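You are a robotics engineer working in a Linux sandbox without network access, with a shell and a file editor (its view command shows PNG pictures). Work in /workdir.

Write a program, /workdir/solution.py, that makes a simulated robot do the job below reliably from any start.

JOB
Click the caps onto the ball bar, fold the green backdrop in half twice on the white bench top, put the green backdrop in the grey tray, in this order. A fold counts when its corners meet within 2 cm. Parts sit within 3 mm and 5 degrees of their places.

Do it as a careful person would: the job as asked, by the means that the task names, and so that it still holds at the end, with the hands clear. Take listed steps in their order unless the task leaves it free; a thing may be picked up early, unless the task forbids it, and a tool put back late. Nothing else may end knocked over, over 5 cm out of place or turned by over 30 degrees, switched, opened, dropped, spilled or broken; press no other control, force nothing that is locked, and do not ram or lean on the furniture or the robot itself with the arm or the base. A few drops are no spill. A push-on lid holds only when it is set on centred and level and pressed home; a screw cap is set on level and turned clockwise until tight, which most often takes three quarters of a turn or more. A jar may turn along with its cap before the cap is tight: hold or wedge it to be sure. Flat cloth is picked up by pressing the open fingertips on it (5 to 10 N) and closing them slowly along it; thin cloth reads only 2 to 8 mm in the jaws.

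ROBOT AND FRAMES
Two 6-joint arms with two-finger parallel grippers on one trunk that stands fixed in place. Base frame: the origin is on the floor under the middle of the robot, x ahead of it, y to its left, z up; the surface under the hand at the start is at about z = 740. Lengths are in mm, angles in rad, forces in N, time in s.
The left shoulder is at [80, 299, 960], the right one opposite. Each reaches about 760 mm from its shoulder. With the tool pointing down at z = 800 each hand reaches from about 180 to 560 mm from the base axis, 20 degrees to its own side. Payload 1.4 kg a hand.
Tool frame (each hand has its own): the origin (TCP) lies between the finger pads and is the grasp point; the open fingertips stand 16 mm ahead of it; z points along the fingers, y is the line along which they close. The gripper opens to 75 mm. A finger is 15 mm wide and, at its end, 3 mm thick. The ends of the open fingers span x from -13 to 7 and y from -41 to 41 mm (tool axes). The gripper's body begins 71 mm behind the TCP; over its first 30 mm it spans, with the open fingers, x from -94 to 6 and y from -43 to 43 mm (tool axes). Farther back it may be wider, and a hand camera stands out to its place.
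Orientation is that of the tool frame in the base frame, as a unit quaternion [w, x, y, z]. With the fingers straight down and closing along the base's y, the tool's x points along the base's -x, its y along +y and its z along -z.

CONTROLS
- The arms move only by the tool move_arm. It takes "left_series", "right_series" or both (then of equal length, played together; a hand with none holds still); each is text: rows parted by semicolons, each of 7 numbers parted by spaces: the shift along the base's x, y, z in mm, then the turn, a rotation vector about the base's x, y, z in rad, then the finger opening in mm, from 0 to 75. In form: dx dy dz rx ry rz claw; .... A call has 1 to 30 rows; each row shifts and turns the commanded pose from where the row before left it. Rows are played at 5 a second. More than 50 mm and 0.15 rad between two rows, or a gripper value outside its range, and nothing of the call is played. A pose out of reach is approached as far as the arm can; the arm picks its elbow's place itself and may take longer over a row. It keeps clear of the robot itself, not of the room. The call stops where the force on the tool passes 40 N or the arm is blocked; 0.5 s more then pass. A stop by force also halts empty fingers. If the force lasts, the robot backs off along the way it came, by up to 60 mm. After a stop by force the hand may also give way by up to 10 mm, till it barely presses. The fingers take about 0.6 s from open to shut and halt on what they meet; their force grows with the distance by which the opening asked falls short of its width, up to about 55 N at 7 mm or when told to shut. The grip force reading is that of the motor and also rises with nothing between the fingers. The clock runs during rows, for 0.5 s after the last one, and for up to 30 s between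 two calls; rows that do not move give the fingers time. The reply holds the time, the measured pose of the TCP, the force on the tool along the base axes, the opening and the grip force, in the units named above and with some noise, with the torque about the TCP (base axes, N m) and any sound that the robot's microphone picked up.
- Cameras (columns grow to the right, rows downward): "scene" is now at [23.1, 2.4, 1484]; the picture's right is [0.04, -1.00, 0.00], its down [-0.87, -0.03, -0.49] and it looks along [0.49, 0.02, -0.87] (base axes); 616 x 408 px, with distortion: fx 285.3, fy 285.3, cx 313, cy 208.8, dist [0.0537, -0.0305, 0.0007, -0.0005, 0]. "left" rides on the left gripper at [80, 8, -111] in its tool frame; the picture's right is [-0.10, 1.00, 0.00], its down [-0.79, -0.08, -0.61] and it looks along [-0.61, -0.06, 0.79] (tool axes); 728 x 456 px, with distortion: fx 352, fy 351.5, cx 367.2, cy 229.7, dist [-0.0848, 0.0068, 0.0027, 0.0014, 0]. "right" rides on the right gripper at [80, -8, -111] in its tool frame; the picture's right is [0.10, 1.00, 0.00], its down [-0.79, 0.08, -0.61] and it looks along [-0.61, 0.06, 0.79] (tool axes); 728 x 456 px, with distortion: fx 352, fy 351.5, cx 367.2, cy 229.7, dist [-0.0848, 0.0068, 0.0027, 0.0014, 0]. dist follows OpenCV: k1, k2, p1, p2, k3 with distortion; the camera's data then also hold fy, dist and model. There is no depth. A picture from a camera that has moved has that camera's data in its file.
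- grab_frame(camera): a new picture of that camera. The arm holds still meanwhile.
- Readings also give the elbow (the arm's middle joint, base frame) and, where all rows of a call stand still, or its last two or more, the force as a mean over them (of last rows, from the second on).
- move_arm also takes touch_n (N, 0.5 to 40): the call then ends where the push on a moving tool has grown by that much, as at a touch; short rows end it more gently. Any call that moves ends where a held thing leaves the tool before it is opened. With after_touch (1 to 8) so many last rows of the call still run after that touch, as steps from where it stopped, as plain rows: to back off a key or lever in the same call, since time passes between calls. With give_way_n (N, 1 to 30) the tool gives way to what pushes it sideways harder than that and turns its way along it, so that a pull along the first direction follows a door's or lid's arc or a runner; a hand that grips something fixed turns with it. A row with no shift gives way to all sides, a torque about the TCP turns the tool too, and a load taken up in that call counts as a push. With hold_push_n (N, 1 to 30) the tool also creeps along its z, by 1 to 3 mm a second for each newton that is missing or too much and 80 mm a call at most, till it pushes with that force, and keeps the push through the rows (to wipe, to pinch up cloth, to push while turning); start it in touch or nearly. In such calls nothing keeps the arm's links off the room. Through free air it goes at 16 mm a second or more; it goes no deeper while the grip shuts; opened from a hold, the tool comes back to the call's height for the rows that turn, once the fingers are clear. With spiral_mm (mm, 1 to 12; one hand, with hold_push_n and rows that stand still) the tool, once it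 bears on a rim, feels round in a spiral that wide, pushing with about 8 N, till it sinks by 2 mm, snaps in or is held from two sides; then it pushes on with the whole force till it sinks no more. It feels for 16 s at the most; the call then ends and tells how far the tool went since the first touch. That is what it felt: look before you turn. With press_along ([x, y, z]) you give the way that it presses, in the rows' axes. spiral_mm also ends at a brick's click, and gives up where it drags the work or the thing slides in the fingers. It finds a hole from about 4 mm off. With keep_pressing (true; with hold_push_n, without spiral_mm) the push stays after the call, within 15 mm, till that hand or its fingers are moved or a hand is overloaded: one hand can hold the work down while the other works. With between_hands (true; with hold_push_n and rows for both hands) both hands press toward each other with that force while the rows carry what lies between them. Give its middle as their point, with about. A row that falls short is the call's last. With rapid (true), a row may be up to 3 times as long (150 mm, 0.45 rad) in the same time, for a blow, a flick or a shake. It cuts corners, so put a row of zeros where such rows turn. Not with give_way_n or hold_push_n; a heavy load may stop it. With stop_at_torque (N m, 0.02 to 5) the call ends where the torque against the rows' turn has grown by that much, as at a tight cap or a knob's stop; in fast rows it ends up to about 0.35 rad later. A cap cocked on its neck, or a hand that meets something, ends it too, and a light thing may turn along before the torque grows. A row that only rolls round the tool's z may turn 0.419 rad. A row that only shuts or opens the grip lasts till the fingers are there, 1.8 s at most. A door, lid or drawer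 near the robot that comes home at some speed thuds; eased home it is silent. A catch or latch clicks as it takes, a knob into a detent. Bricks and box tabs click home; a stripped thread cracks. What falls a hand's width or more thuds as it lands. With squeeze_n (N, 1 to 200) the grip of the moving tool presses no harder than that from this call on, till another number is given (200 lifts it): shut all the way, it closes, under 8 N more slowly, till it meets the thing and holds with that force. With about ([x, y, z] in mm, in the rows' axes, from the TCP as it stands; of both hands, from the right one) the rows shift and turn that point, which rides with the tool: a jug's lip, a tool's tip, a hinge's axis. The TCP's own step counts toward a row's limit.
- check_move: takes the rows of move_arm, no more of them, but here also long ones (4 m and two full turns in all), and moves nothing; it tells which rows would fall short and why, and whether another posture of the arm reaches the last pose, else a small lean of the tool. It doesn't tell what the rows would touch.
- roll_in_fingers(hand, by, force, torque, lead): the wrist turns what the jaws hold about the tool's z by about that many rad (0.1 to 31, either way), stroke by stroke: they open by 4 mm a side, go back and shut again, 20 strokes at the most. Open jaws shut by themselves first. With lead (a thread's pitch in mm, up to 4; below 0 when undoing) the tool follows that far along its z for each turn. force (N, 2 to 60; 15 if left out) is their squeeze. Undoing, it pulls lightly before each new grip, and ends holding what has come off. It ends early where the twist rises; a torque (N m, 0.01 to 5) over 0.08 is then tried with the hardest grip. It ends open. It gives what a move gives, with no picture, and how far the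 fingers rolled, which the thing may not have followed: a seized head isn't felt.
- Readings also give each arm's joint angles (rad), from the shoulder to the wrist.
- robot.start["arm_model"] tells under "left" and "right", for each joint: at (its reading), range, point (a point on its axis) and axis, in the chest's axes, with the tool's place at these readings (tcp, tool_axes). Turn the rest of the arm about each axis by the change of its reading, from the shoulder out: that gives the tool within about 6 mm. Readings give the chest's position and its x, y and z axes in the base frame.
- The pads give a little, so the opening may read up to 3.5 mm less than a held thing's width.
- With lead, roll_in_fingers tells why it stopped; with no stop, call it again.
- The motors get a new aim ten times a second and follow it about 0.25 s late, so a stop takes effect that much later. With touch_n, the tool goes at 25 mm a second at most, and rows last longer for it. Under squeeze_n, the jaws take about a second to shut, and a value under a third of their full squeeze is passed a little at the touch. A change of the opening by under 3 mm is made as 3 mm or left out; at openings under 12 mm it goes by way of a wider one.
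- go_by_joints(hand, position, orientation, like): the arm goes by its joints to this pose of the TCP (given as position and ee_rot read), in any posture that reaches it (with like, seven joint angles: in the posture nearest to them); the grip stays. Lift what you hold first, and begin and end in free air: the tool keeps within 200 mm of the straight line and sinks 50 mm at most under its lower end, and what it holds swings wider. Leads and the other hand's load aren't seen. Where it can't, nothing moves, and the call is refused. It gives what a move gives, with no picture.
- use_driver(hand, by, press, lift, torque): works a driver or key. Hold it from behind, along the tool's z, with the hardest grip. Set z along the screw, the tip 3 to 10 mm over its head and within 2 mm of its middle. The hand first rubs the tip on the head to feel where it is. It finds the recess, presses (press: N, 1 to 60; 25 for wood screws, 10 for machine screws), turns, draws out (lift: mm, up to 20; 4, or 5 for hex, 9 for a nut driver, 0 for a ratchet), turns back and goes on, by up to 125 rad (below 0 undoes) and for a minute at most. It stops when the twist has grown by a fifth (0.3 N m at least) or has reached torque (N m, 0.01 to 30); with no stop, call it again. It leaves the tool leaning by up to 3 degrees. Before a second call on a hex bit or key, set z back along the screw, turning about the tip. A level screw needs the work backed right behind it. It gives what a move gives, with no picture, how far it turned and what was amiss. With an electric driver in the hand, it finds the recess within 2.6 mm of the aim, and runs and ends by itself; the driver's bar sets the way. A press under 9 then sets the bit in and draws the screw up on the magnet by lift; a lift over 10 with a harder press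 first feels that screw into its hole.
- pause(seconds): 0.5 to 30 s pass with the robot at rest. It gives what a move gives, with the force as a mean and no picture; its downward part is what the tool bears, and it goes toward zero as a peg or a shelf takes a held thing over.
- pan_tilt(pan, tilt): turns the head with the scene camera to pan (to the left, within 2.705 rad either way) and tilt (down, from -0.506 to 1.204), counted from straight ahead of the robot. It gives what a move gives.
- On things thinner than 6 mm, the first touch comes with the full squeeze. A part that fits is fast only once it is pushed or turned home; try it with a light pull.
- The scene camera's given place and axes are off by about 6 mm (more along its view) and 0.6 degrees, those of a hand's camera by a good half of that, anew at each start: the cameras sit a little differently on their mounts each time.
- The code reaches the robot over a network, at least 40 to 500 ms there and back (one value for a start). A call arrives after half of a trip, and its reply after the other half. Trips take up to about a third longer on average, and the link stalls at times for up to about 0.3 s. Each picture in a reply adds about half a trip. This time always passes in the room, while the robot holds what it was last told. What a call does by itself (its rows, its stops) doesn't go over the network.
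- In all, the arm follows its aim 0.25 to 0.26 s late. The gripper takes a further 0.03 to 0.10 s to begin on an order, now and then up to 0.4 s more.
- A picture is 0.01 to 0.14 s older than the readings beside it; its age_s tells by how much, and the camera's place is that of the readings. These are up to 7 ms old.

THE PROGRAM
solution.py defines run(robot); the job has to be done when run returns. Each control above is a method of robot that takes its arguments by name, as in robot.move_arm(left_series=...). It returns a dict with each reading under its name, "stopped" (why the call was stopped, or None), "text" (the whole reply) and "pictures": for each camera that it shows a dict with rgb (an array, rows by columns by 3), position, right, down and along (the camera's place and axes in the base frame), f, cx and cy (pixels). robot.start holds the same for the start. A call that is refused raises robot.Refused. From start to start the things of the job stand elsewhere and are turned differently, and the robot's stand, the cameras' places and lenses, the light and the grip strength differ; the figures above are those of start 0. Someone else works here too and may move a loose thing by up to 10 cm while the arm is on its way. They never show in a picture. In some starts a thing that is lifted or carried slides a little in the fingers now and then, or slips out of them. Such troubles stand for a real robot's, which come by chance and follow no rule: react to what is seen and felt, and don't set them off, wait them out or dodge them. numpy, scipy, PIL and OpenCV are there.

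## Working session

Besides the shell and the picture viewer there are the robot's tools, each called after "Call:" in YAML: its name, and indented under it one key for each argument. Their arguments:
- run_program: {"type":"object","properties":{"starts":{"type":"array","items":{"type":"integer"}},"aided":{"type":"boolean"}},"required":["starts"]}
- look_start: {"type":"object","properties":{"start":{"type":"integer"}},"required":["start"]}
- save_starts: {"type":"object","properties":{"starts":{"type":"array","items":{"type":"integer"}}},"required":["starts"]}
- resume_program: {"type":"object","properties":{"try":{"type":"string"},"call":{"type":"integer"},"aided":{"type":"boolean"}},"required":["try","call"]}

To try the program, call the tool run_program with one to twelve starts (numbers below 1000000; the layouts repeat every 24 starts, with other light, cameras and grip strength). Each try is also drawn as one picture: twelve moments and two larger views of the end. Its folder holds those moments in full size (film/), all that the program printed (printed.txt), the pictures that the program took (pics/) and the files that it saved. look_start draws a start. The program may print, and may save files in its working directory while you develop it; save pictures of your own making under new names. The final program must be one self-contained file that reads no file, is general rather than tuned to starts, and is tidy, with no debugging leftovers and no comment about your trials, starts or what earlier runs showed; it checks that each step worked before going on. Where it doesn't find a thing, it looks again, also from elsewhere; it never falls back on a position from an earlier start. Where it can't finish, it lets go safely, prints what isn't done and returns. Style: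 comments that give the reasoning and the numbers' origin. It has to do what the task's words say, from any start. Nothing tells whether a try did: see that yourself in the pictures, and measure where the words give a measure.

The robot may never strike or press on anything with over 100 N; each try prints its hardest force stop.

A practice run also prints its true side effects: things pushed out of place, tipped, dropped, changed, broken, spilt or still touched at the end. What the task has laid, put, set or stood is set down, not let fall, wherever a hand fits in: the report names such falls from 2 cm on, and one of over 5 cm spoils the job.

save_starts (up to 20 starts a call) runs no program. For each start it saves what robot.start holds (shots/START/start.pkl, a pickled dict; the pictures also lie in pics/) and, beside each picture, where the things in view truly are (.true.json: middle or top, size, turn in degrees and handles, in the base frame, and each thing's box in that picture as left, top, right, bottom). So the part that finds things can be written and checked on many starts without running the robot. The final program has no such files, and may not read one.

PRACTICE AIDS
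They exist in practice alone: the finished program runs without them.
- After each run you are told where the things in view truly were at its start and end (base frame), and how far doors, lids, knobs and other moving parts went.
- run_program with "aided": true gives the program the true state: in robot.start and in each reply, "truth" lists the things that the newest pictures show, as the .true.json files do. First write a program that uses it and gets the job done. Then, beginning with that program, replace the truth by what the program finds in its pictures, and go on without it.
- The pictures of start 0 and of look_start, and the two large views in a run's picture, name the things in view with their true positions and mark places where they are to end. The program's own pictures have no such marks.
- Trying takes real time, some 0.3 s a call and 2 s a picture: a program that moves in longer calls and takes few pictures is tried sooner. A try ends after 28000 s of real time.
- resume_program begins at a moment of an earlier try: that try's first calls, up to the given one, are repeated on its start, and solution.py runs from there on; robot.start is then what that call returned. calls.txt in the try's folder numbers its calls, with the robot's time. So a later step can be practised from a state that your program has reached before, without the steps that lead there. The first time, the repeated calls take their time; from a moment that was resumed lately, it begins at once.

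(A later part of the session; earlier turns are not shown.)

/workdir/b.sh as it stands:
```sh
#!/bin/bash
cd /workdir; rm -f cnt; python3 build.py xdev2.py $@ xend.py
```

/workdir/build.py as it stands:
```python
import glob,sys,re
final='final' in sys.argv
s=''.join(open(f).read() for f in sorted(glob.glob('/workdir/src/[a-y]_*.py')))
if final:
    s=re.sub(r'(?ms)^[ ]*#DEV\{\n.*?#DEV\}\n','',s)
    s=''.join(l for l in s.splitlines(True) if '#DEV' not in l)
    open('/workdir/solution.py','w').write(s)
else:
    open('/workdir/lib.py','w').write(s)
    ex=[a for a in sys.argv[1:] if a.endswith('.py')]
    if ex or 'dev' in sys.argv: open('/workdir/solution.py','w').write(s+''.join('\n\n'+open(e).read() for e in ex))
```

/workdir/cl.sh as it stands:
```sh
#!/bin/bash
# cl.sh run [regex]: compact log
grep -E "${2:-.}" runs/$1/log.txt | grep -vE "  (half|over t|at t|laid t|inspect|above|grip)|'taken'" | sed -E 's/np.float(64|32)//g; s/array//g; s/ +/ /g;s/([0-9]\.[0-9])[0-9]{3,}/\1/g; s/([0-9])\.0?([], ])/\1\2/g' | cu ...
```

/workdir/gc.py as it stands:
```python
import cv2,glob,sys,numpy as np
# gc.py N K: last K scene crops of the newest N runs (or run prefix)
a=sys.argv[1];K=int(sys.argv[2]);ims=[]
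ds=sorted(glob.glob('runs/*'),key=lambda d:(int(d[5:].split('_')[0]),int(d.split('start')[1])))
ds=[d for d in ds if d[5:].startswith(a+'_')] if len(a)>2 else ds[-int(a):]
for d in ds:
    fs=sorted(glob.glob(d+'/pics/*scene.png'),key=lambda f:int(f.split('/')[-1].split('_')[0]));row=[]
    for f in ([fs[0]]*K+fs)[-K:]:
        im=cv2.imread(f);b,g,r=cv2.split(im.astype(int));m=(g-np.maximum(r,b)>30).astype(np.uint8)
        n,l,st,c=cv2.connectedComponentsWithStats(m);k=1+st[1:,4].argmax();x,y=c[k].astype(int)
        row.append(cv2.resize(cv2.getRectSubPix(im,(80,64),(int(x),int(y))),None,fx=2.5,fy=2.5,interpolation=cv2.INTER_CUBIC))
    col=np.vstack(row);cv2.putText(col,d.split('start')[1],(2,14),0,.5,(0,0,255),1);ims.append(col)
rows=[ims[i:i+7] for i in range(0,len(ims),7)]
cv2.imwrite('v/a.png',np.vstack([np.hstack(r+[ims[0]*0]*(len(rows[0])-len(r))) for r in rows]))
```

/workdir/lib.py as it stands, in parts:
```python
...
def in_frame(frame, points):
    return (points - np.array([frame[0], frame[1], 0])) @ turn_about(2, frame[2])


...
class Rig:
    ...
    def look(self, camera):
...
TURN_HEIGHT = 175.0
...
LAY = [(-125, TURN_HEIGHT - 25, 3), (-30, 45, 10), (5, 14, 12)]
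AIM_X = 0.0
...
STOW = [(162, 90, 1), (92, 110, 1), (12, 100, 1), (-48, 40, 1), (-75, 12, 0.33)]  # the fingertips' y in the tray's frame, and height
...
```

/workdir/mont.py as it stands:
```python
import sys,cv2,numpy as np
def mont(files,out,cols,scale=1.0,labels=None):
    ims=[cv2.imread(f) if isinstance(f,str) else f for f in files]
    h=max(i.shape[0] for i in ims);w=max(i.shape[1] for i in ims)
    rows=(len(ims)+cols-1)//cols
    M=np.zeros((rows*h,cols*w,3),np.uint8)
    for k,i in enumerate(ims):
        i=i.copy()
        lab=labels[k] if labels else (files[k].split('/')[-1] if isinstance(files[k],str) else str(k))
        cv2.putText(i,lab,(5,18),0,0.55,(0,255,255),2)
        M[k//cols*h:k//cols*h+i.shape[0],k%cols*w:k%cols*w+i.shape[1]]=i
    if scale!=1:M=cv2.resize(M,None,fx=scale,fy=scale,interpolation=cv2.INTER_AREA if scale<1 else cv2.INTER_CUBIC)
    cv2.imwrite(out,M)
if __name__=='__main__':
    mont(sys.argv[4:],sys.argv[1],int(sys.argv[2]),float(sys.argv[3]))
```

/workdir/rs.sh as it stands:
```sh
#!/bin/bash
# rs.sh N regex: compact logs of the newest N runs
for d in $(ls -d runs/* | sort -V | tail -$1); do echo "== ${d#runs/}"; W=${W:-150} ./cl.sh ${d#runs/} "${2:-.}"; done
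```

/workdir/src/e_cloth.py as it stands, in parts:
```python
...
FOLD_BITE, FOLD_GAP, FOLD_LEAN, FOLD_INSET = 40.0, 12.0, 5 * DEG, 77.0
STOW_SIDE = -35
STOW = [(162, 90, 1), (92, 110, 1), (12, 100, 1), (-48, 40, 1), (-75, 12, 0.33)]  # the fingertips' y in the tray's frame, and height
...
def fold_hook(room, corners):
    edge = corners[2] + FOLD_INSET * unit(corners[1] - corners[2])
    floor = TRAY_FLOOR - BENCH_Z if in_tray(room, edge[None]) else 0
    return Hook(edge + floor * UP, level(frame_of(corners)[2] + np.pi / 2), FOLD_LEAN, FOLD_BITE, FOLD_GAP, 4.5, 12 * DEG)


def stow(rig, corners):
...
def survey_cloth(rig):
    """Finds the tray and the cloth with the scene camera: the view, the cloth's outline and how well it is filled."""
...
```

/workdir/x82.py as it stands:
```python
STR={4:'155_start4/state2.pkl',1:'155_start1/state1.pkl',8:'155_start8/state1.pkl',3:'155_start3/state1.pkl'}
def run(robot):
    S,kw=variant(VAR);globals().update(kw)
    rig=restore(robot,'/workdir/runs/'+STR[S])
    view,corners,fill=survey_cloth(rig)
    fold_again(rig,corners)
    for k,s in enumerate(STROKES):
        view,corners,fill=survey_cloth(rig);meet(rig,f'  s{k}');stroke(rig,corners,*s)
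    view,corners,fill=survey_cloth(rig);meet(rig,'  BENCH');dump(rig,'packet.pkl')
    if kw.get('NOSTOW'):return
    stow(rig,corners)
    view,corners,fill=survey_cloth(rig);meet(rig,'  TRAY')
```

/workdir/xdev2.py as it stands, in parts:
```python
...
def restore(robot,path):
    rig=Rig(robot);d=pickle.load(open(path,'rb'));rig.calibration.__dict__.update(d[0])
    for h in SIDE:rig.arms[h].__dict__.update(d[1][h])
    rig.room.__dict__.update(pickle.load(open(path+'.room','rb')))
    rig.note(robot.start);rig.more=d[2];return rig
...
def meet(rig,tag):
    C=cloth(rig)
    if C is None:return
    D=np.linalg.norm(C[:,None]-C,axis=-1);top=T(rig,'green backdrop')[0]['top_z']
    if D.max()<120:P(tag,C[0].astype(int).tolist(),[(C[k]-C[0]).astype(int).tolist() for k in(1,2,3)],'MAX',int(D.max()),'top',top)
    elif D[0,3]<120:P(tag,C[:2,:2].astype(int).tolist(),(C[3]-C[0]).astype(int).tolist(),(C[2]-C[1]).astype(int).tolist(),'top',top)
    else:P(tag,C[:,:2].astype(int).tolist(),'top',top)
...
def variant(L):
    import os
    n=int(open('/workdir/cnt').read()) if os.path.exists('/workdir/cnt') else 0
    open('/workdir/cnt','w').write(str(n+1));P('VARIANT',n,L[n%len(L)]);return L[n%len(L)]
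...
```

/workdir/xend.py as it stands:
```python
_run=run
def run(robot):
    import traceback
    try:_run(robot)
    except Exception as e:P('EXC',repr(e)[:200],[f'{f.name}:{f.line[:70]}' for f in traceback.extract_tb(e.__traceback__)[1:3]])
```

View /workdir/v/a.png

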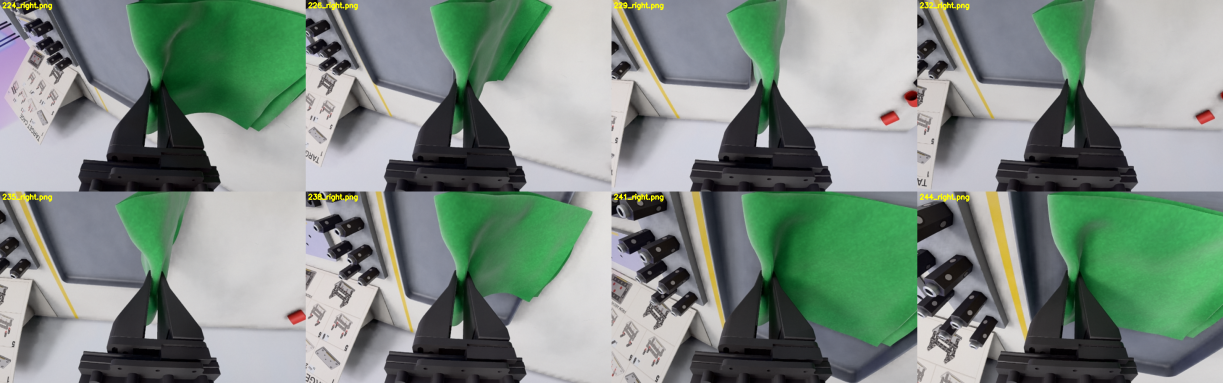

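```bash
cd /workdir
cat > xv.py <<'E'
def K(h,aim,side=12,**k):return dict(TURN_HEIGHT=h,LAY=[(-125,h-25,side/4),(-30,45,side*.8),(aim,14,side)],AIM_X=4,**k)
B=dict(STOW=[(170,115,1),(100,135,1),(40,135,1),(-10,100,1),(-55,40,1),(-85,12,.33)])
VAR=[(4,K(198,13,**B)),(1,K(198,13,**B)),(8,K(198,13,**B)),(3,K(198,13,**B))]
E
./b.sh x82.py xv.py
```

```text
(no output)
```

Call:
resume_program:
  try: "155_start4"
  call: 116
  aided: true

```text
start 4: the program ran to its end; ended at 323 s after 69 calls; force stops 0; side effects: none; picture: runs/188_start4/film.png
truly, at the start (base frame, mm): sphere cap middle [381.0, 436.0, 759.0], turned -113.0 degrees; sphere cap middle [459.0, 395.0, 759.0], turned 19.0 degrees; sphere cap middle [662.0, 305.0, 759.0], turned 58.0 degrees; sphere cap middle [773.0, 303.0, 759.0], turned 151.0 degrees; green backdrop middle [551.0, 37.0, 741.0], its own corners [[384.0, 213.0, 741.0], [413.0, -165.0, 741.0], [720.0, -139.0, 741.0], [687.0, 237.0, 742.0]], 99% lying open; white bench top top [598.0, -295.0, 740.0], turned -90.0 degrees; tray top [534.0, -341.0, 744.0], turned -90.0 degrees; ball bar middle [483.0, 290.0, 771.0], turned -90.0 degrees
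truly, at the end (base frame, mm): sphere cap middle [381.0, 436.0, 759.0], turned -113.0 degrees; sphere cap middle [459.0, 395.0, 759.0], turned 19.0 degrees; sphere cap middle [662.0, 305.0, 759.0], turned 58.0 degrees; sphere cap middle [773.0, 303.0, 759.0], turned 151.0 degrees; green backdrop middle [499.0, -356.0, 748.0], its own corners [[571.0, -261.0, 745.0], [575.0, -274.0, 755.0], [573.0, -263.0, 750.0], [572.0, -268.0, 747.0]], 25% lying open; white bench top top [598.0, -295.0, 740.0], turned -90.0 degrees; tray top [534.0, -341.0, 744.0], turned -90.0 degrees; ball bar middle [483.0, 290.0, 771.0], turned -90.0 degrees; grey tray middle [534.0, -341.0, 752.0], turned -90.0 degrees
```

Call:
resume_program:
  try: "155_start1"
  call: 101
  aided: true

```text
start 1: the program ran to its end; ended at 350 s after 78 calls; force stops 0; side effects: none; picture: runs/189_start1/film.png
truly, at the start (base frame, mm): sphere cap middle [388.0, 440.0, 759.0], turned -104.0 degrees; sphere cap middle [473.0, 442.0, 759.0], turned -176.0 degrees; sphere cap middle [641.0, 232.0, 759.0], turned 90.0 degrees; sphere cap middle [644.0, 425.0, 759.0], turned -149.0 degrees; green backdrop middle [479.0, 13.0, 741.0], its own corners [[302.0, 180.0, 741.0], [352.0, -196.0, 741.0], [657.0, -154.0, 741.0], [604.0, 221.0, 742.0]], 99% lying open; white bench top top [548.0, -295.0, 740.0], turned -90.0 degrees; tray top [464.0, -370.0, 744.0], turned -88.0 degrees; ball bar middle [433.0, 290.0, 771.0], turned -90.0 degrees; grey tray middle [464.0, -370.0, 752.0], turned -88.0 degrees
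truly, at the end (base frame, mm): sphere cap middle [388.0, 440.0, 759.0], turned -104.0 degrees; sphere cap middle [473.0, 442.0, 759.0], turned -176.0 degrees; sphere cap middle [641.0, 232.0, 759.0], turned 90.0 degrees; sphere cap middle [644.0, 425.0, 759.0], turned -149.0 degrees; green backdrop middle [454.0, -388.0, 748.0], its own corners [[529.0, -290.0, 745.0], [525.0, -304.0, 754.0], [524.0, -293.0, 751.0], [529.0, -299.0, 748.0]], 25% lying open; white bench top top [548.0, -295.0, 740.0], turned -90.0 degrees; tray top [464.0, -370.0, 744.0], turned -88.0 degrees; ball bar middle [433.0, 290.0, 771.0], turned -90.0 degrees; grey tray middle [464.0, -370.0, 752.0], turned -88.0 degrees
```

Call:
resume_program:
  try: "155_start8"
  call: 97
  aided: true

```text
start 8: the program ran to its end; ended at 358 s after 78 calls; force stops 0; side effects: none; picture: runs/190_start8/film.png
truly, at the start (base frame, mm): sphere cap middle [396.0, 356.0, 759.0], turned -61.0 degrees; sphere cap middle [517.0, 349.0, 759.0], turned 155.0 degrees; sphere cap middle [564.0, 278.0, 759.0], turned 156.0 degrees; sphere cap middle [723.0, 272.0, 759.0], turned 1.0 degrees; green backdrop middle [544.0, -51.0, 741.0], its own corners [[375.0, 124.0, 741.0], [408.0, -254.0, 741.0], [714.0, -226.0, 741.0], [679.0, 150.0, 742.0]], 99% lying open; white bench top top [648.0, -395.0, 740.0], turned -90.0 degrees; tray top [537.0, -461.0, 744.0], turned -85.0 degrees; ball bar middle [533.0, 190.0, 771.0], turned -90.0 degrees
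truly, at the end (base frame, mm): sphere cap middle [396.0, 356.0, 759.0], turned -61.0 degrees; sphere cap middle [517.0, 349.0, 759.0], turned 155.0 degrees; sphere cap middle [564.0, 278.0, 759.0], turned 156.0 degrees; sphere cap middle [723.0, 272.0, 759.0], turned 1.0 degrees; green backdrop middle [525.0, -474.0, 748.0], its own corners [[586.0, -373.0, 745.0], [593.0, -390.0, 755.0], [587.0, -368.0, 750.0], [587.0, -376.0, 747.0]], 25% lying open; white bench top top [648.0, -395.0, 740.0], turned -90.0 degrees; tray top [537.0, -461.0, 744.0], turned -85.0 degrees; ball bar middle [533.0, 190.0, 771.0], turned -90.0 degrees; red reject bin middle [110.0, 561.0, 1010.0], turned 0.0 degrees
```

Call:
resume_program:
  try: "155_start3"
  call: 95
  aided: true

```text
start 3: the program ran to its end; ended at 309 s after 77 calls; force stops 0; side effects: none; picture: runs/191_start3/film.png
truly, at the start (base frame, mm): sphere cap middle [516.0, 562.0, 759.0], turned -4.0 degrees; sphere cap middle [274.0, 516.0, 759.0], turned 90.0 degrees; sphere cap middle [376.0, 471.0, 759.0], turned 172.0 degrees; sphere cap middle [659.0, 474.0, 759.0], turned 48.0 degrees; green backdrop middle [440.0, 135.0, 741.0], its own corners [[278.0, 316.0, 741.0], [296.0, -63.0, 741.0], [604.0, -47.0, 741.0], [582.0, 331.0, 742.0]], 98% lying open; white bench top top [548.0, -195.0, 740.0], turned -90.0 degrees; tray top [536.0, -239.0, 744.0], turned -91.0 degrees; ball bar middle [433.0, 390.0, 771.0], turned -90.0 degrees; grey tray middle [536.0, -239.0, 752.0], turned -91.0 degrees
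truly, at the end (base frame, mm): sphere cap middle [516.0, 562.0, 759.0], turned -4.0 degrees; sphere cap middle [274.0, 516.0, 759.0], turned 90.0 degrees; sphere cap middle [376.0, 471.0, 759.0], turned 172.0 degrees; sphere cap middle [659.0, 474.0, 759.0], turned 48.0 degrees; green backdrop middle [440.0, -237.0, 754.0], its own corners [[488.0, -117.0, 745.0], [524.0, -209.0, 758.0], [438.0, -108.0, 774.0], [487.0, -119.0, 747.0]], 28% lying open; white bench top top [548.0, -195.0, 740.0], turned -90.0 degrees; tray top [536.0, -239.0, 744.0], turned -91.0 degrees; hexagon post middle [401.0, -446.0, 776.0], turned -90.0 degrees; hexagon post middle [459.0, -446.0, 776.0], turned -90.0 degrees; ball bar middle [433.0, 390.0, 771.0], turned -90.0 degrees; hexagon post middle [517.0, -446.0, 776.0], turned -90.0 degrees; hexagon post middle [401.0, -504.0, 776.0], turned -90.0 degrees; grey tray middle [536.0, -239.0, 752.0], turned -91.0 degrees; hexagon post middle [459.0, -504.0, 776.0], turned -90.0 degrees; hexagon post middle [575.0, -446.0, 776.0], turned -90.0 degrees
```

```bash
cd /workdir; ./rs.sh 4 "hooked|turn|down| s0|BENCH|slung|TRAY|EXC|REPLY"; python3 gc.py 4 3
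```

```text
== 188_start4
 hooked L0 draw52 r10 miss-0.9 w2.9 [[507, 212], [486, -160]] [1, -4, 2] [5, 3, 3] top 792.0
 turn x-8 y-227 rot2 [[510, 57], [488, -204]] [0, -4, 2] [4, 3, 2] top 957.0
 down [5, 6, 6, 5] [509, 60, 741] [[-8, -68, 8], [-7, -67, 13], [0, -4, 2]] MAX 68 top 774.0
 s0 [510, 61, 741] [[-1, -14, 23], [2, 3, 4], [0, -4, 2]] MAX 26 top 775.0
 BENCH [543, 21, 741] [[3, -8, 9], [2, 3, 5], [0, -4, 2]] MAX 12 top 760.0
 slung w3.6 [534, 28, 741] [[4, -11, 9], [2, 2, 5], [1, -4, 2]] MAX 14 top 769.0
 TRAY [571, -261, 745] [[4, -13, 10], [2, -2, 5], [1, -7, 2]] MAX 16 top 769.0
== 189_start1
 hooked L0 draw29 r10 miss1 w4.8 [[492, 200], [468, -174]] [0, -3, 2] [7, 12, 13] top 788.0
 turn x-9 y-238 rot3 [[496, 71], [469, -194]] [0, -3, 2] [7, 12, 9] top 954.0
 down [3, 6, 6, 6] [494, 76, 741] [[-9, -61, 15], [-6, -45, 28], [0, -3, 2]] MAX 63 top 769.0
 s0 [494, 75, 741] [[-4, -5, 12], [-7, 6, 6], [0, -3, 2]] MAX 13 top 764.0
 BENCH [520, 33, 741] [[-4, -5, 9], [-6, 6, 5], [-1, -3, 2]] MAX 11 top 762.0
 slung w4.2 [512, 37, 741] [[-4, -9, 9], [-7, 4, 6], [0, -3, 2]] MAX 13 top 768.0
 TRAY [529, -290, 745] [[-4, -14, 9], [-5, -3, 6], [0, -9, 3]] MAX 17 top 767.0
== 190_start8
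 hooked L0 draw30 r10 miss-0.2 w3.2 [[548, 114], [517, -255]] [0, -4, 3] [7, 2, 8] top 782.0
 turn x2 y-226 rot1 [[542, -20], [520, -278]] [0, -4, 3] [7, 3, 6] top 959.0
 down [3, 6, 6, 6] [542, -14, 741] [[-9, -68, 8], [-11, -70, 16], [0, -4, 3]] MAX 72 top 774.0
 s0 [542, -14, 741] [[2, -13, 19], [4, 6, 7], [0, -4, 2]] MAX 23 top 773.0
 BENCH [563, -56, 741] [[2, -6, 9], [3, 7, 6], [0, -4, 3]] MAX 13 top 763.0
 slung w3 [540, -46, 741] [[5, -13, 10], [1, 7, 6], [0, -3, 3]] MAX 20 top 767.0
 TRAY [586, -373, 745] [[7, -17, 10], [1, 5, 5], [1, -3, 2]] MAX 23 top 773.0
== 191_start3
 hooked L8 draw78 r10 miss-0 w8 [[561, 288], [431, -66]] [-2, -2, 2] [10, 3, 8] top 784.0
 turn x10 y-234 rot-1 [[508, 112], [419, -132]] [-1, -3, 2] [0, 2, 4] top 954.0
 down [10, 14, 16, 17] [[511, 113], [430, -53]] [-1, -3, 2] [59, 119, 19] top 788.0
 s0 [[511, 113], [424, -29]] [-2, -3, 2] [62, 176, 20] top 776.0
 BENCH [[519, 71], [496, -20]] [-2, -2, 2] [1, 137, -15] top 773.0
 slung w2.3 [[504, 70], [477, -30]] [-2, -2, 2] [-3, 146, -17] top 768.0
 TRAY [[488, -117], [524, -209]] [-1, -2, 2] [-86, 101, 16] top 780.0
```

```bash
cd /workdir; d=runs/191_start3; ./cl.sh 191_start3 | head -16; python3 mont.py v/a.png 3 0.55 $(ls $d/pics/*right.png | sort -V | head -6)
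```

```text
VARIANT 3 (3, {'TURN_HEIGHT': 198, 'LAY': [(-125, 173, 3.0), (-30, 45, 9.6), (13, 14, 12)], 'AIM_X': 4, 'STOW': [(170, 115, 1), (100, 135, 1), (40, 135, 1), (-10, 100, 1), (-55, 40, 1), (-85, 12, 0.33
 tray scene [ 534.5 -235.3 -0.7] (np.int64(77), np.int64(82), 82)
 sides right {0, 1, 2} [-1.1 0.3 2 -2.8 -2.1 0.4 -3.5 0.9] ['', '', [-1, 0], [0, 1]]
 press right [-0.1 0 0.9] [-0.4 -0 0.3] 17.5
 hooked L8 draw78 r10 miss-0 w8 [[561, 288], [431, -66]] [-2, -2, 2] [10, 3, 8] top 784.0
 sides right {2, 3} [ -1.6 -5.7 0 0 -6.8 1.6 -10.3 -21.2] ['', '', '', [-5, 1]]
 turn x10 y-234 rot-1 [[508, 112], [419, -132]] [-1, -3, 2] [0, 2, 4] top 954.0
 down [10, 14, 16, 17] [[511, 113], [430, -53]] [-1, -3, 2] [59, 119, 19] top 788.0
 tray scene [ 534.5 -235.3 -0.8] (np.int64(75), np.int64(82), 82)
 s0 [[511, 113], [424, -29]] [-2, -3, 2] [62, 176, 20] top 776.0
 press right [-4.4 1.6 -2.1] [-0.2 0.3 0.5] 9.4
 tray scene [ 534.5 -235.3 -0.8] (np.int64(74), np.int64(79), 82)
 s1 [[512, 94], [416, -39]] [-2, -2, 2] [75, 174, -5] top 775.0
 press right [-3.5 -2 -0.2] [-0.4 -0 0.3] 9.1
 tray scene [ 534.5 -235.2 -0.8] (np.int64(74), np.int64(78), 82)
 s2 [[515, 88], [493, -2]] [-2, -2, 2] [-3, 135, -21] top 773.0
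```

View /workdir/v/a.png

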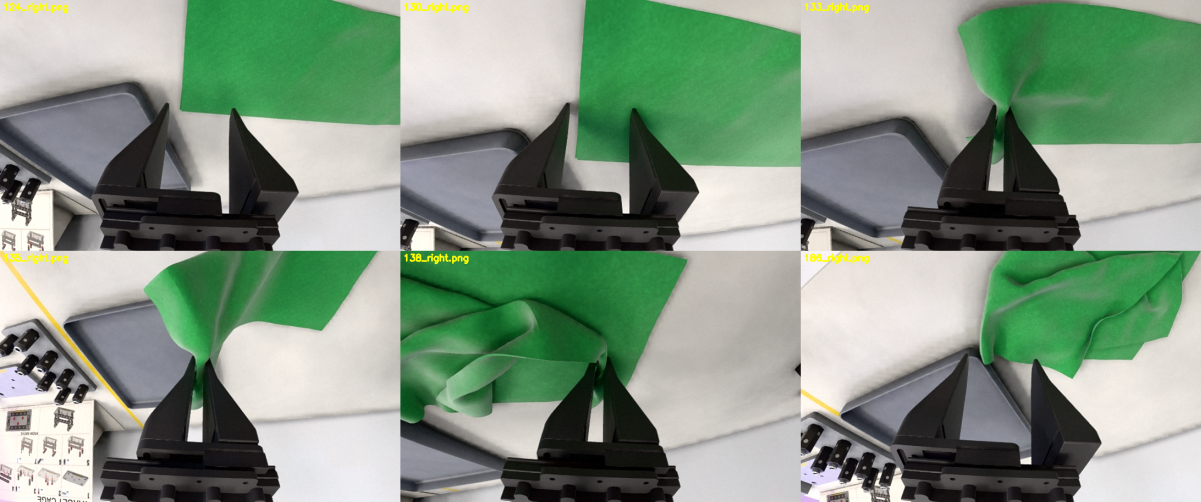

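```bash
cd /workdir
for r in 188_start4 189_start1 190_start8; do echo $r $(grep grab_frame runs/$r/calls.txt | tail -5 | head -1); done
cat > x83.py <<'E'
PK={4:'188_start4',1:'189_start1',8:'190_start8',3:'184_start3'}
STOW=[(170,115,1),(100,135,1),(40,135,1),(-10,100,1),(-55,40,1),(-85,12,.33)]
_carry=carry
def carry(rig,ways,step):
    if not globals().get('TRACE') or len(ways['right'])<3:return _carry(rig,ways,step)
    for p in ways['right']:
        _carry(rig,{'right':[p]},step);rig.look('right');meet(rig,f"   at {(in_frame(rig.room.tray,p[0])-[0,0,757]).round()} w{rig.arms['right'].width}")
def run(robot):
    S,kw=variant(VAR);globals().update(kw)
    rig=restore(robot,f'/workdir/runs/{PK[S]}/packet.pkl')
    view,corners,fill=survey_cloth(rig)
    stow(rig,corners)
    view,corners,fill=survey_cloth(rig);meet(rig,'  TRAY')
E
sed -i 's/FOLD_BITE, FOLD_GAP, 4.5, 12 \* DEG)/FOLD_BITE, FOLD_GAP, FOLD_THICK, 12 * DEG)/; s/^STOW_SIDE = -35/STOW_SIDE, FOLD_THICK = -35, 4.5/' src/e_cloth.py
cat > xv.py <<'E'
A=dict(FOLD_BITE=52,FOLD_THICK=3.5)
VAR=[(4,A),(1,A),(8,A)]
E
./b.sh x83.py xv.py
```

```text
188_start4 167 285.6 s grab_frame
189_start1 160 306.4 s grab_frame
190_start8 157 317.5 s grab_frame
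```

Call:
resume_program:
  try: "188_start4"
  call: 167
  aided: true

```text
start 4: the program ran to its end; ended at 319 s after 18 calls; force stops 0; side effects: none; picture: runs/192_start4/film.png
truly, at the start (base frame, mm): sphere cap middle [381.0, 436.0, 759.0], turned -113.0 degrees; sphere cap middle [459.0, 395.0, 759.0], turned 19.0 degrees; sphere cap middle [662.0, 305.0, 759.0], turned 58.0 degrees; sphere cap middle [773.0, 303.0, 759.0], turned 151.0 degrees; green backdrop middle [551.0, 37.0, 741.0], its own corners [[384.0, 213.0, 741.0], [413.0, -165.0, 741.0], [720.0, -139.0, 741.0], [687.0, 237.0, 742.0]], 99% lying open; white bench top top [598.0, -295.0, 740.0], turned -90.0 degrees; tray top [534.0, -341.0, 744.0], turned -90.0 degrees; ball bar middle [483.0, 290.0, 771.0], turned -90.0 degrees
truly, at the end (base frame, mm): sphere cap middle [381.0, 436.0, 759.0], turned -113.0 degrees; sphere cap middle [459.0, 395.0, 759.0], turned 19.0 degrees; sphere cap middle [662.0, 305.0, 759.0], turned 58.0 degrees; sphere cap middle [773.0, 303.0, 759.0], turned 151.0 degrees; green backdrop middle [500.0, -364.0, 749.0], its own corners [[568.0, -268.0, 745.0], [574.0, -280.0, 754.0], [572.0, -268.0, 750.0], [569.0, -273.0, 747.0]], 25% lying open; white bench top top [598.0, -295.0, 740.0], turned -90.0 degrees; tray top [534.0, -341.0, 744.0], turned -90.0 degrees; ball bar middle [483.0, 290.0, 771.0], turned -90.0 degrees; grey tray middle [534.0, -341.0, 752.0], turned -90.0 degrees
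```

Call:
resume_program:
  try: "189_start1"
  call: 160
  aided: true

```text
start 1: the program ran to its end; ended at 347 s after 21 calls; force stops 0; side effects: none; picture: runs/193_start1/film.png
truly, at the start (base frame, mm): sphere cap middle [388.0, 440.0, 759.0], turned -104.0 degrees; sphere cap middle [473.0, 442.0, 759.0], turned -176.0 degrees; sphere cap middle [641.0, 232.0, 759.0], turned 90.0 degrees; sphere cap middle [644.0, 425.0, 759.0], turned -149.0 degrees; green backdrop middle [479.0, 13.0, 741.0], its own corners [[302.0, 180.0, 741.0], [352.0, -196.0, 741.0], [657.0, -154.0, 741.0], [604.0, 221.0, 742.0]], 99% lying open; white bench top top [548.0, -295.0, 740.0], turned -90.0 degrees; tray top [464.0, -370.0, 744.0], turned -88.0 degrees; ball bar middle [433.0, 290.0, 771.0], turned -90.0 degrees; grey tray middle [464.0, -370.0, 752.0], turned -88.0 degrees
truly, at the end (base frame, mm): sphere cap middle [388.0, 440.0, 759.0], turned -104.0 degrees; sphere cap middle [473.0, 442.0, 759.0], turned -176.0 degrees; sphere cap middle [641.0, 232.0, 759.0], turned 90.0 degrees; sphere cap middle [644.0, 425.0, 759.0], turned -149.0 degrees; green backdrop middle [452.0, -412.0, 752.0], its own corners [[523.0, -321.0, 745.0], [522.0, -328.0, 754.0], [519.0, -317.0, 750.0], [524.0, -324.0, 747.0]], 24% lying open; white bench top top [548.0, -295.0, 740.0], turned -90.0 degrees; tray top [464.0, -370.0, 744.0], turned -88.0 degrees; ball bar middle [433.0, 290.0, 771.0], turned -90.0 degrees; grey tray middle [464.0, -370.0, 752.0], turned -88.0 degrees
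```

Call:
resume_program:
  try: "190_start8"
  call: 157
  aided: true

```text
start 8: the program ran to its end; ended at 362 s after 21 calls; force stops 0; side effects: none; picture: runs/194_start8/film.png
truly, at the start (base frame, mm): sphere cap middle [396.0, 356.0, 759.0], turned -61.0 degrees; sphere cap middle [517.0, 349.0, 759.0], turned 155.0 degrees; sphere cap middle [564.0, 278.0, 759.0], turned 156.0 degrees; sphere cap middle [723.0, 272.0, 759.0], turned 1.0 degrees; green backdrop middle [544.0, -51.0, 741.0], its own corners [[375.0, 124.0, 741.0], [408.0, -254.0, 741.0], [714.0, -226.0, 741.0], [679.0, 150.0, 742.0]], 99% lying open; white bench top top [648.0, -395.0, 740.0], turned -90.0 degrees; tray top [537.0, -461.0, 744.0], turned -85.0 degrees; ball bar middle [533.0, 190.0, 771.0], turned -90.0 degrees
truly, at the end (base frame, mm): sphere cap middle [396.0, 356.0, 759.0], turned -61.0 degrees; sphere cap middle [517.0, 349.0, 759.0], turned 155.0 degrees; sphere cap middle [564.0, 278.0, 759.0], turned 156.0 degrees; sphere cap middle [723.0, 272.0, 759.0], turned 1.0 degrees; green backdrop middle [522.0, -487.0, 748.0], its own corners [[583.0, -386.0, 745.0], [584.0, -397.0, 754.0], [583.0, -384.0, 751.0], [584.0, -390.0, 748.0]], 25% lying open; white bench top top [648.0, -395.0, 740.0], turned -90.0 degrees; tray top [537.0, -461.0, 744.0], turned -85.0 degrees; ball bar middle [533.0, 190.0, 771.0], turned -90.0 degrees; red reject bin middle [110.0, 561.0, 1010.0], turned 0.0 degrees
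```

```bash
cd /workdir; ./rs.sh 3 "slung| up|TRAY|EXC|REPLY"; python3 gc.py 3 1
```

```text
== 192_start4
 slung w7.2 [537, 27, 741] [[4, -7, 10], [2, 3, 5], [0, -3, 2]] MAX 12 top 772.0
 up [7, 14, 14, 11, 6, 4, 4, 5] [553, -51, 741] [[4, -8, 8], [2, 3, 5], [1, -4, 2]] MAX 12 top 859.0
 TRAY [568, -268, 745] [[6, -12, 9], [4, 0, 5], [1, -5, 2]] MAX 16 top 769.0
== 193_start1
 slung w7.7 [513, 32, 741] [[-4, -5, 9], [-6, 6, 5], [0, -3, 2]] MAX 11 top 771.0
 up [5, 5, 5, 5, 5, 5, 5, 5] [518, -58, 741] [[-4, -5, 9], [-6, 6, 5], [-1, -3, 2]] MAX 11 top 854.0
 TRAY [523, -321, 745] [[-1, -7, 9], [-4, 4, 5], [1, -3, 2]] MAX 12 top 787.0
== 194_start8
 slung w8.6 [558, -59, 741] [[2, -7, 9], [3, 7, 6], [1, -4, 3]] MAX 14 top 769.0
 up [6, 7, 7, 7, 7, 7, 7, 6] [554, -123, 741] [[1, -8, 9], [0, 6, 5], [1, -4, 2]] MAX 14 top 848.0
 TRAY [583, -386, 745] [[1, -11, 9], [0, 2, 6], [1, -4, 3]] MAX 14 top 771.0
```

```bash
cd /workdir; sed -n '/^def click_caps/,$p' src/d_caps.py; grep -n "^def \|^class " src/d_caps.py; sed -n '/^def lay_cap_down/,/^def /p' src/d_caps.py; head -30 src/a_base.py
```

```text
def click_caps(rig):
    room, grip, tried, stops = rig.room, None, [], 0
    for _ in range(40):
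        if stops > 6:
            break
        try:
            if holds_cap(rig):
                grip = see_grip(rig, cap_view(rig), grip)
                ratings = rate_balls(room, grip)
                ball = max(ratings, key=lambda k: ratings[k].max())
                if ratings[ball].max() > 2:
                    grip = click_cap(rig, grip, ball, ratings[ball].argmax())
                else:
                    lay_cap_down(rig, grip)
                continue
            survey_caps(rig)
            P("survey", rig.reply["time"], room.capped, [c[0].round().tolist() for c in room.caps], rig.calibration.bar)  #DEV
            if len(room.capped) == 4:
                return
            if not room.caps:
                raise Failure("a cap is missing")
            # Near caps first, as they are in the way of the far ones; those that gave trouble last.
            cap = min(room.caps, key=lambda c: np.linalg.norm(c[0] - arm_root(CAP_HAND))
                      + 200 * sum(np.linalg.norm(c[0] - spot) < 20 for spot in tried))
            tried.append(cap[0])
            seen = inspect_cap(rig, cap)
            if seen is not None:
                room.caps = [seen if other is cap else other for other in room.caps]
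                grip = take_cap(rig, seen)
        except Stopped as stop:
            P("STOPPED", stop)  #DEV
            stops += 1
            rig.back_off(CAP_HAND)
    raise Failure("not all caps would click on")
24:def grips(rows):
28:def holding_poses(grip, place):
42:def holding_pose(grip, place, spin):
47:def way_out(axes):
53:def rate_holding(room, grip, place, **spared):
65:def rate_balls(room, grip):
74:def rate_grips_for_balls(room):
82:def perched_on(room, cap):
87:def find_perched(view, room, ball):
93:def survey_caps(rig):
121:def cap_view(rig):
130:def find_again(view, room, cap, reach):
141:def inspect_cap(rig, cap):
168:def holds_cap(rig):
173:def choose_grip(room, cap):
184:def take_cap(rig, cap):
213:def plan_roll(room, cap):
244:def roll_cap(rig, cap):
263:def see_grip(rig, view, grip):
278:def choose_resting_place(room, grip, near):
304:def lay_cap_down(rig, grip):
319:def press_home(rig, pose):
339:def click_cap(rig, grip, ball, spin):
368:def click_caps(rig):
def lay_cap_down(rig, grip):
    room, arm = rig.room, rig.arms[CAP_HAND]
    place, spin = choose_resting_place(room, grip, arm.pose[0])
    if place is None:
        raise Failure("there is no room to lay a cap down")
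    pose = holding_pose(grip, place, spin)
    out = way_out(pose[1])
    rig.travel(CAP_HAND, shifted(pose, 60 * out), held=grip[0])
    rig.line(CAP_HAND, shifted(pose, 20 * out), shifted(pose, -5 * out), step=6)
    rig.grip({CAP_HAND: CAP_OPENING}, rows=1)
    capst(rig, "  laid")  #DEV
    rig.line(CAP_HAND, shifted(pose, 60 * out), step=8)
    room.caps.append(place)


def press_home(rig, pose):
import cv2
import numpy as np
from scipy.spatial.transform import Rotation

# --------------------------------------------------------------------------------------
# Geometry. Lengths are in mm, angles in rad, and a pose is a pair (position, 3x3 axes).
# --------------------------------------------------------------------------------------

BENCH_Z = 740.0
UP = np.array([0.0, 0.0, 1.0])
SIDE = {"left": 1.0, "right": -1.0}
DEG = np.pi / 180


class Failure(Exception):
    """A step of the job cannot be finished."""


def unit(v):
    v = np.asarray(v, float)
    return v / (np.linalg.norm(v, axis=-1, keepdims=True) + 1e-12)


def turn(rotvec):
    return Rotation.from_rotvec(rotvec).as_matrix()


def turn_between(start, end):
    """The rotation vector, in base axes, that takes the axes `start` to `end`."""
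    return Rotation.from_matrix(end @ start.T).as_rotvec()
```

```bash
cd /workdir; grep -n "squeeze" src/*.py | cut -c1-170; sed -n '/^def holds_cap/,/^def choose/p' src/d_caps.py; sed -n '/^def take_cap/,/^def plan_roll/p' src/d_caps.py;  sed -n '/^def press_home/,/^def click_caps/p' src/d_caps.py
```

```text
def holds_cap(rig):
    arm = rig.arms[CAP_HAND]
    return arm.opening == 0 and CAP_WIDTHS[0] < arm.width < CAP_WIDTHS[1]


def choose_grip(room, cap):
def take_cap(rig, cap):
    """Picks a cap up. Gives the grip, or None."""
    room, arm = rig.room, rig.arms[CAP_HAND]
    grip, spin, rating = choose_grip(room, cap)
    if rating < 4.5 and (roll_cap(rig, cap) or rating < 1):
        return None
    pose = holding_pose(grip, cap, spin)
    out = way_out(pose[1])
    rig.travel(CAP_HAND, shifted(pose, 60 * out), CAP_OPENING)
    rig.line(CAP_HAND, shifted(pose, 45 * out), step=8)
    seen = find_again(cap_view(rig), room, cap, 15)
    P("  above", seen and seen[0] - cap[0], seen and seen[1] @ cap[1])  #DEV
    if seen is None or np.linalg.norm(seen[0] - cap[0]) > 14 or seen[1] @ cap[1] < np.cos(12 * DEG):
        return None
    pose = holding_pose(grip, seen, spin)
    for height in (30, 6):
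        rig.line(CAP_HAND, shifted(pose, height * out), step=6)
        rig.settle(CAP_HAND, shifted(pose, height * out), within=2.5)
    rig.line(CAP_HAND, pose, step=3)
    capst(rig, "  at")  #DEV
    rig.grip({CAP_HAND: 0}, rows=1)
    if not holds_cap(rig):
        rig.grip({CAP_HAND: CAP_OPENING}, rows=1)
    else:
        room.caps = [other for other in room.caps if other is not cap]
    rig.line(CAP_HAND, shifted(arm.target, 12 * out), shifted(pose, 60 * out), step=10)
    return grip if holds_cap(rig) else None


def plan_roll(room, cap):
def press_home(rig, pose):
    """Lowers the held cap over a ball and pushes ever harder until it clicks. True if it is home."""
    arm, clicks = rig.arms[CAP_HAND], rig.clicks
    try:
        rig.line(CAP_HAND, shifted(pose, 22 * UP), step=4)
        capst(rig, "  half")  #DEV
        if arm.pose[0][2] > pose[0][2] + 36:  # the rim stands on the ball
            return False
        rig.line(CAP_HAND, pose, step=4)
        for force in (8, 14, 19, 24, 29, 34):  # caps click at about 15 N
            rig.play({CAP_HAND: [arm.step_to(arm.goal, 0, arm.give(-force * UP))] + [np.zeros(7)] * 2})
            if rig.clicks > clicks or arm.pose[0][2] < pose[0][2] - 14:
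                break
        rig.play({CAP_HAND: [arm.step_to(arm.goal, 0, arm.give(-share * force * UP)) for share in (0.6, 0.3, 0)]})
        capst(rig, "  F%d" % force)  #DEV
    except Stopped:
        pass  # that ends the push too; what counts is the click
    return rig.clicks > clicks


def click_cap(rig, grip, ball, spin):
    """Sets the held cap on a ball. If it will not click, it is lifted off again."""
    room = rig.room
    pose = holding_pose(grip, (room.seat(ball), -UP), spin)
    rig.travel(CAP_HAND, shifted(pose, (OVER_BALL + 10) * UP), held=grip[0])
    for _ in range(3):
        view = rig.look(CAP_HAND)
        seen = track_bar(rig, view)
        view.pose = rig.calibration.camera_pose(view)
        grip = see_grip(rig, view, grip)
        before, pose = pose, holding_pose(grip, (room.seat(ball), -UP), spin)
        P("  over", ball, seen, getattr(view, "bar_fit", 0), pose[0] - before[0])  #DEV
        if np.linalg.norm(pose[0] - before[0]) > 25 or rate_balls(room, grip)[ball][spin] < 0 or not holds_cap(rig):
            return grip  # the bar or the cap has moved: plan again
        rig.line(CAP_HAND, shifted(pose, OVER_BALL * UP), step=6)
        rig.settle(CAP_HAND, shifted(pose, OVER_BALL * UP), within=1.8)
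        capst(rig, "  over")  #DEV
        clicked = press_home(rig, pose)
        rig.calibration.loosen("bar", [2, 2, 1 * DEG])
        if clicked:  # the bar is loose, and would come up with the cap
            room.capped.add(ball)
            rig.grip({CAP_HAND: CAP_OPENING}, rows=1)
        rig.line(CAP_HAND, shifted(pose, (OVER_BALL + 10) * UP), step=8)
        rig.anchor(CAP_HAND)
        if clicked:
            return None
    lay_cap_down(rig, grip)


def click_caps(rig):
```

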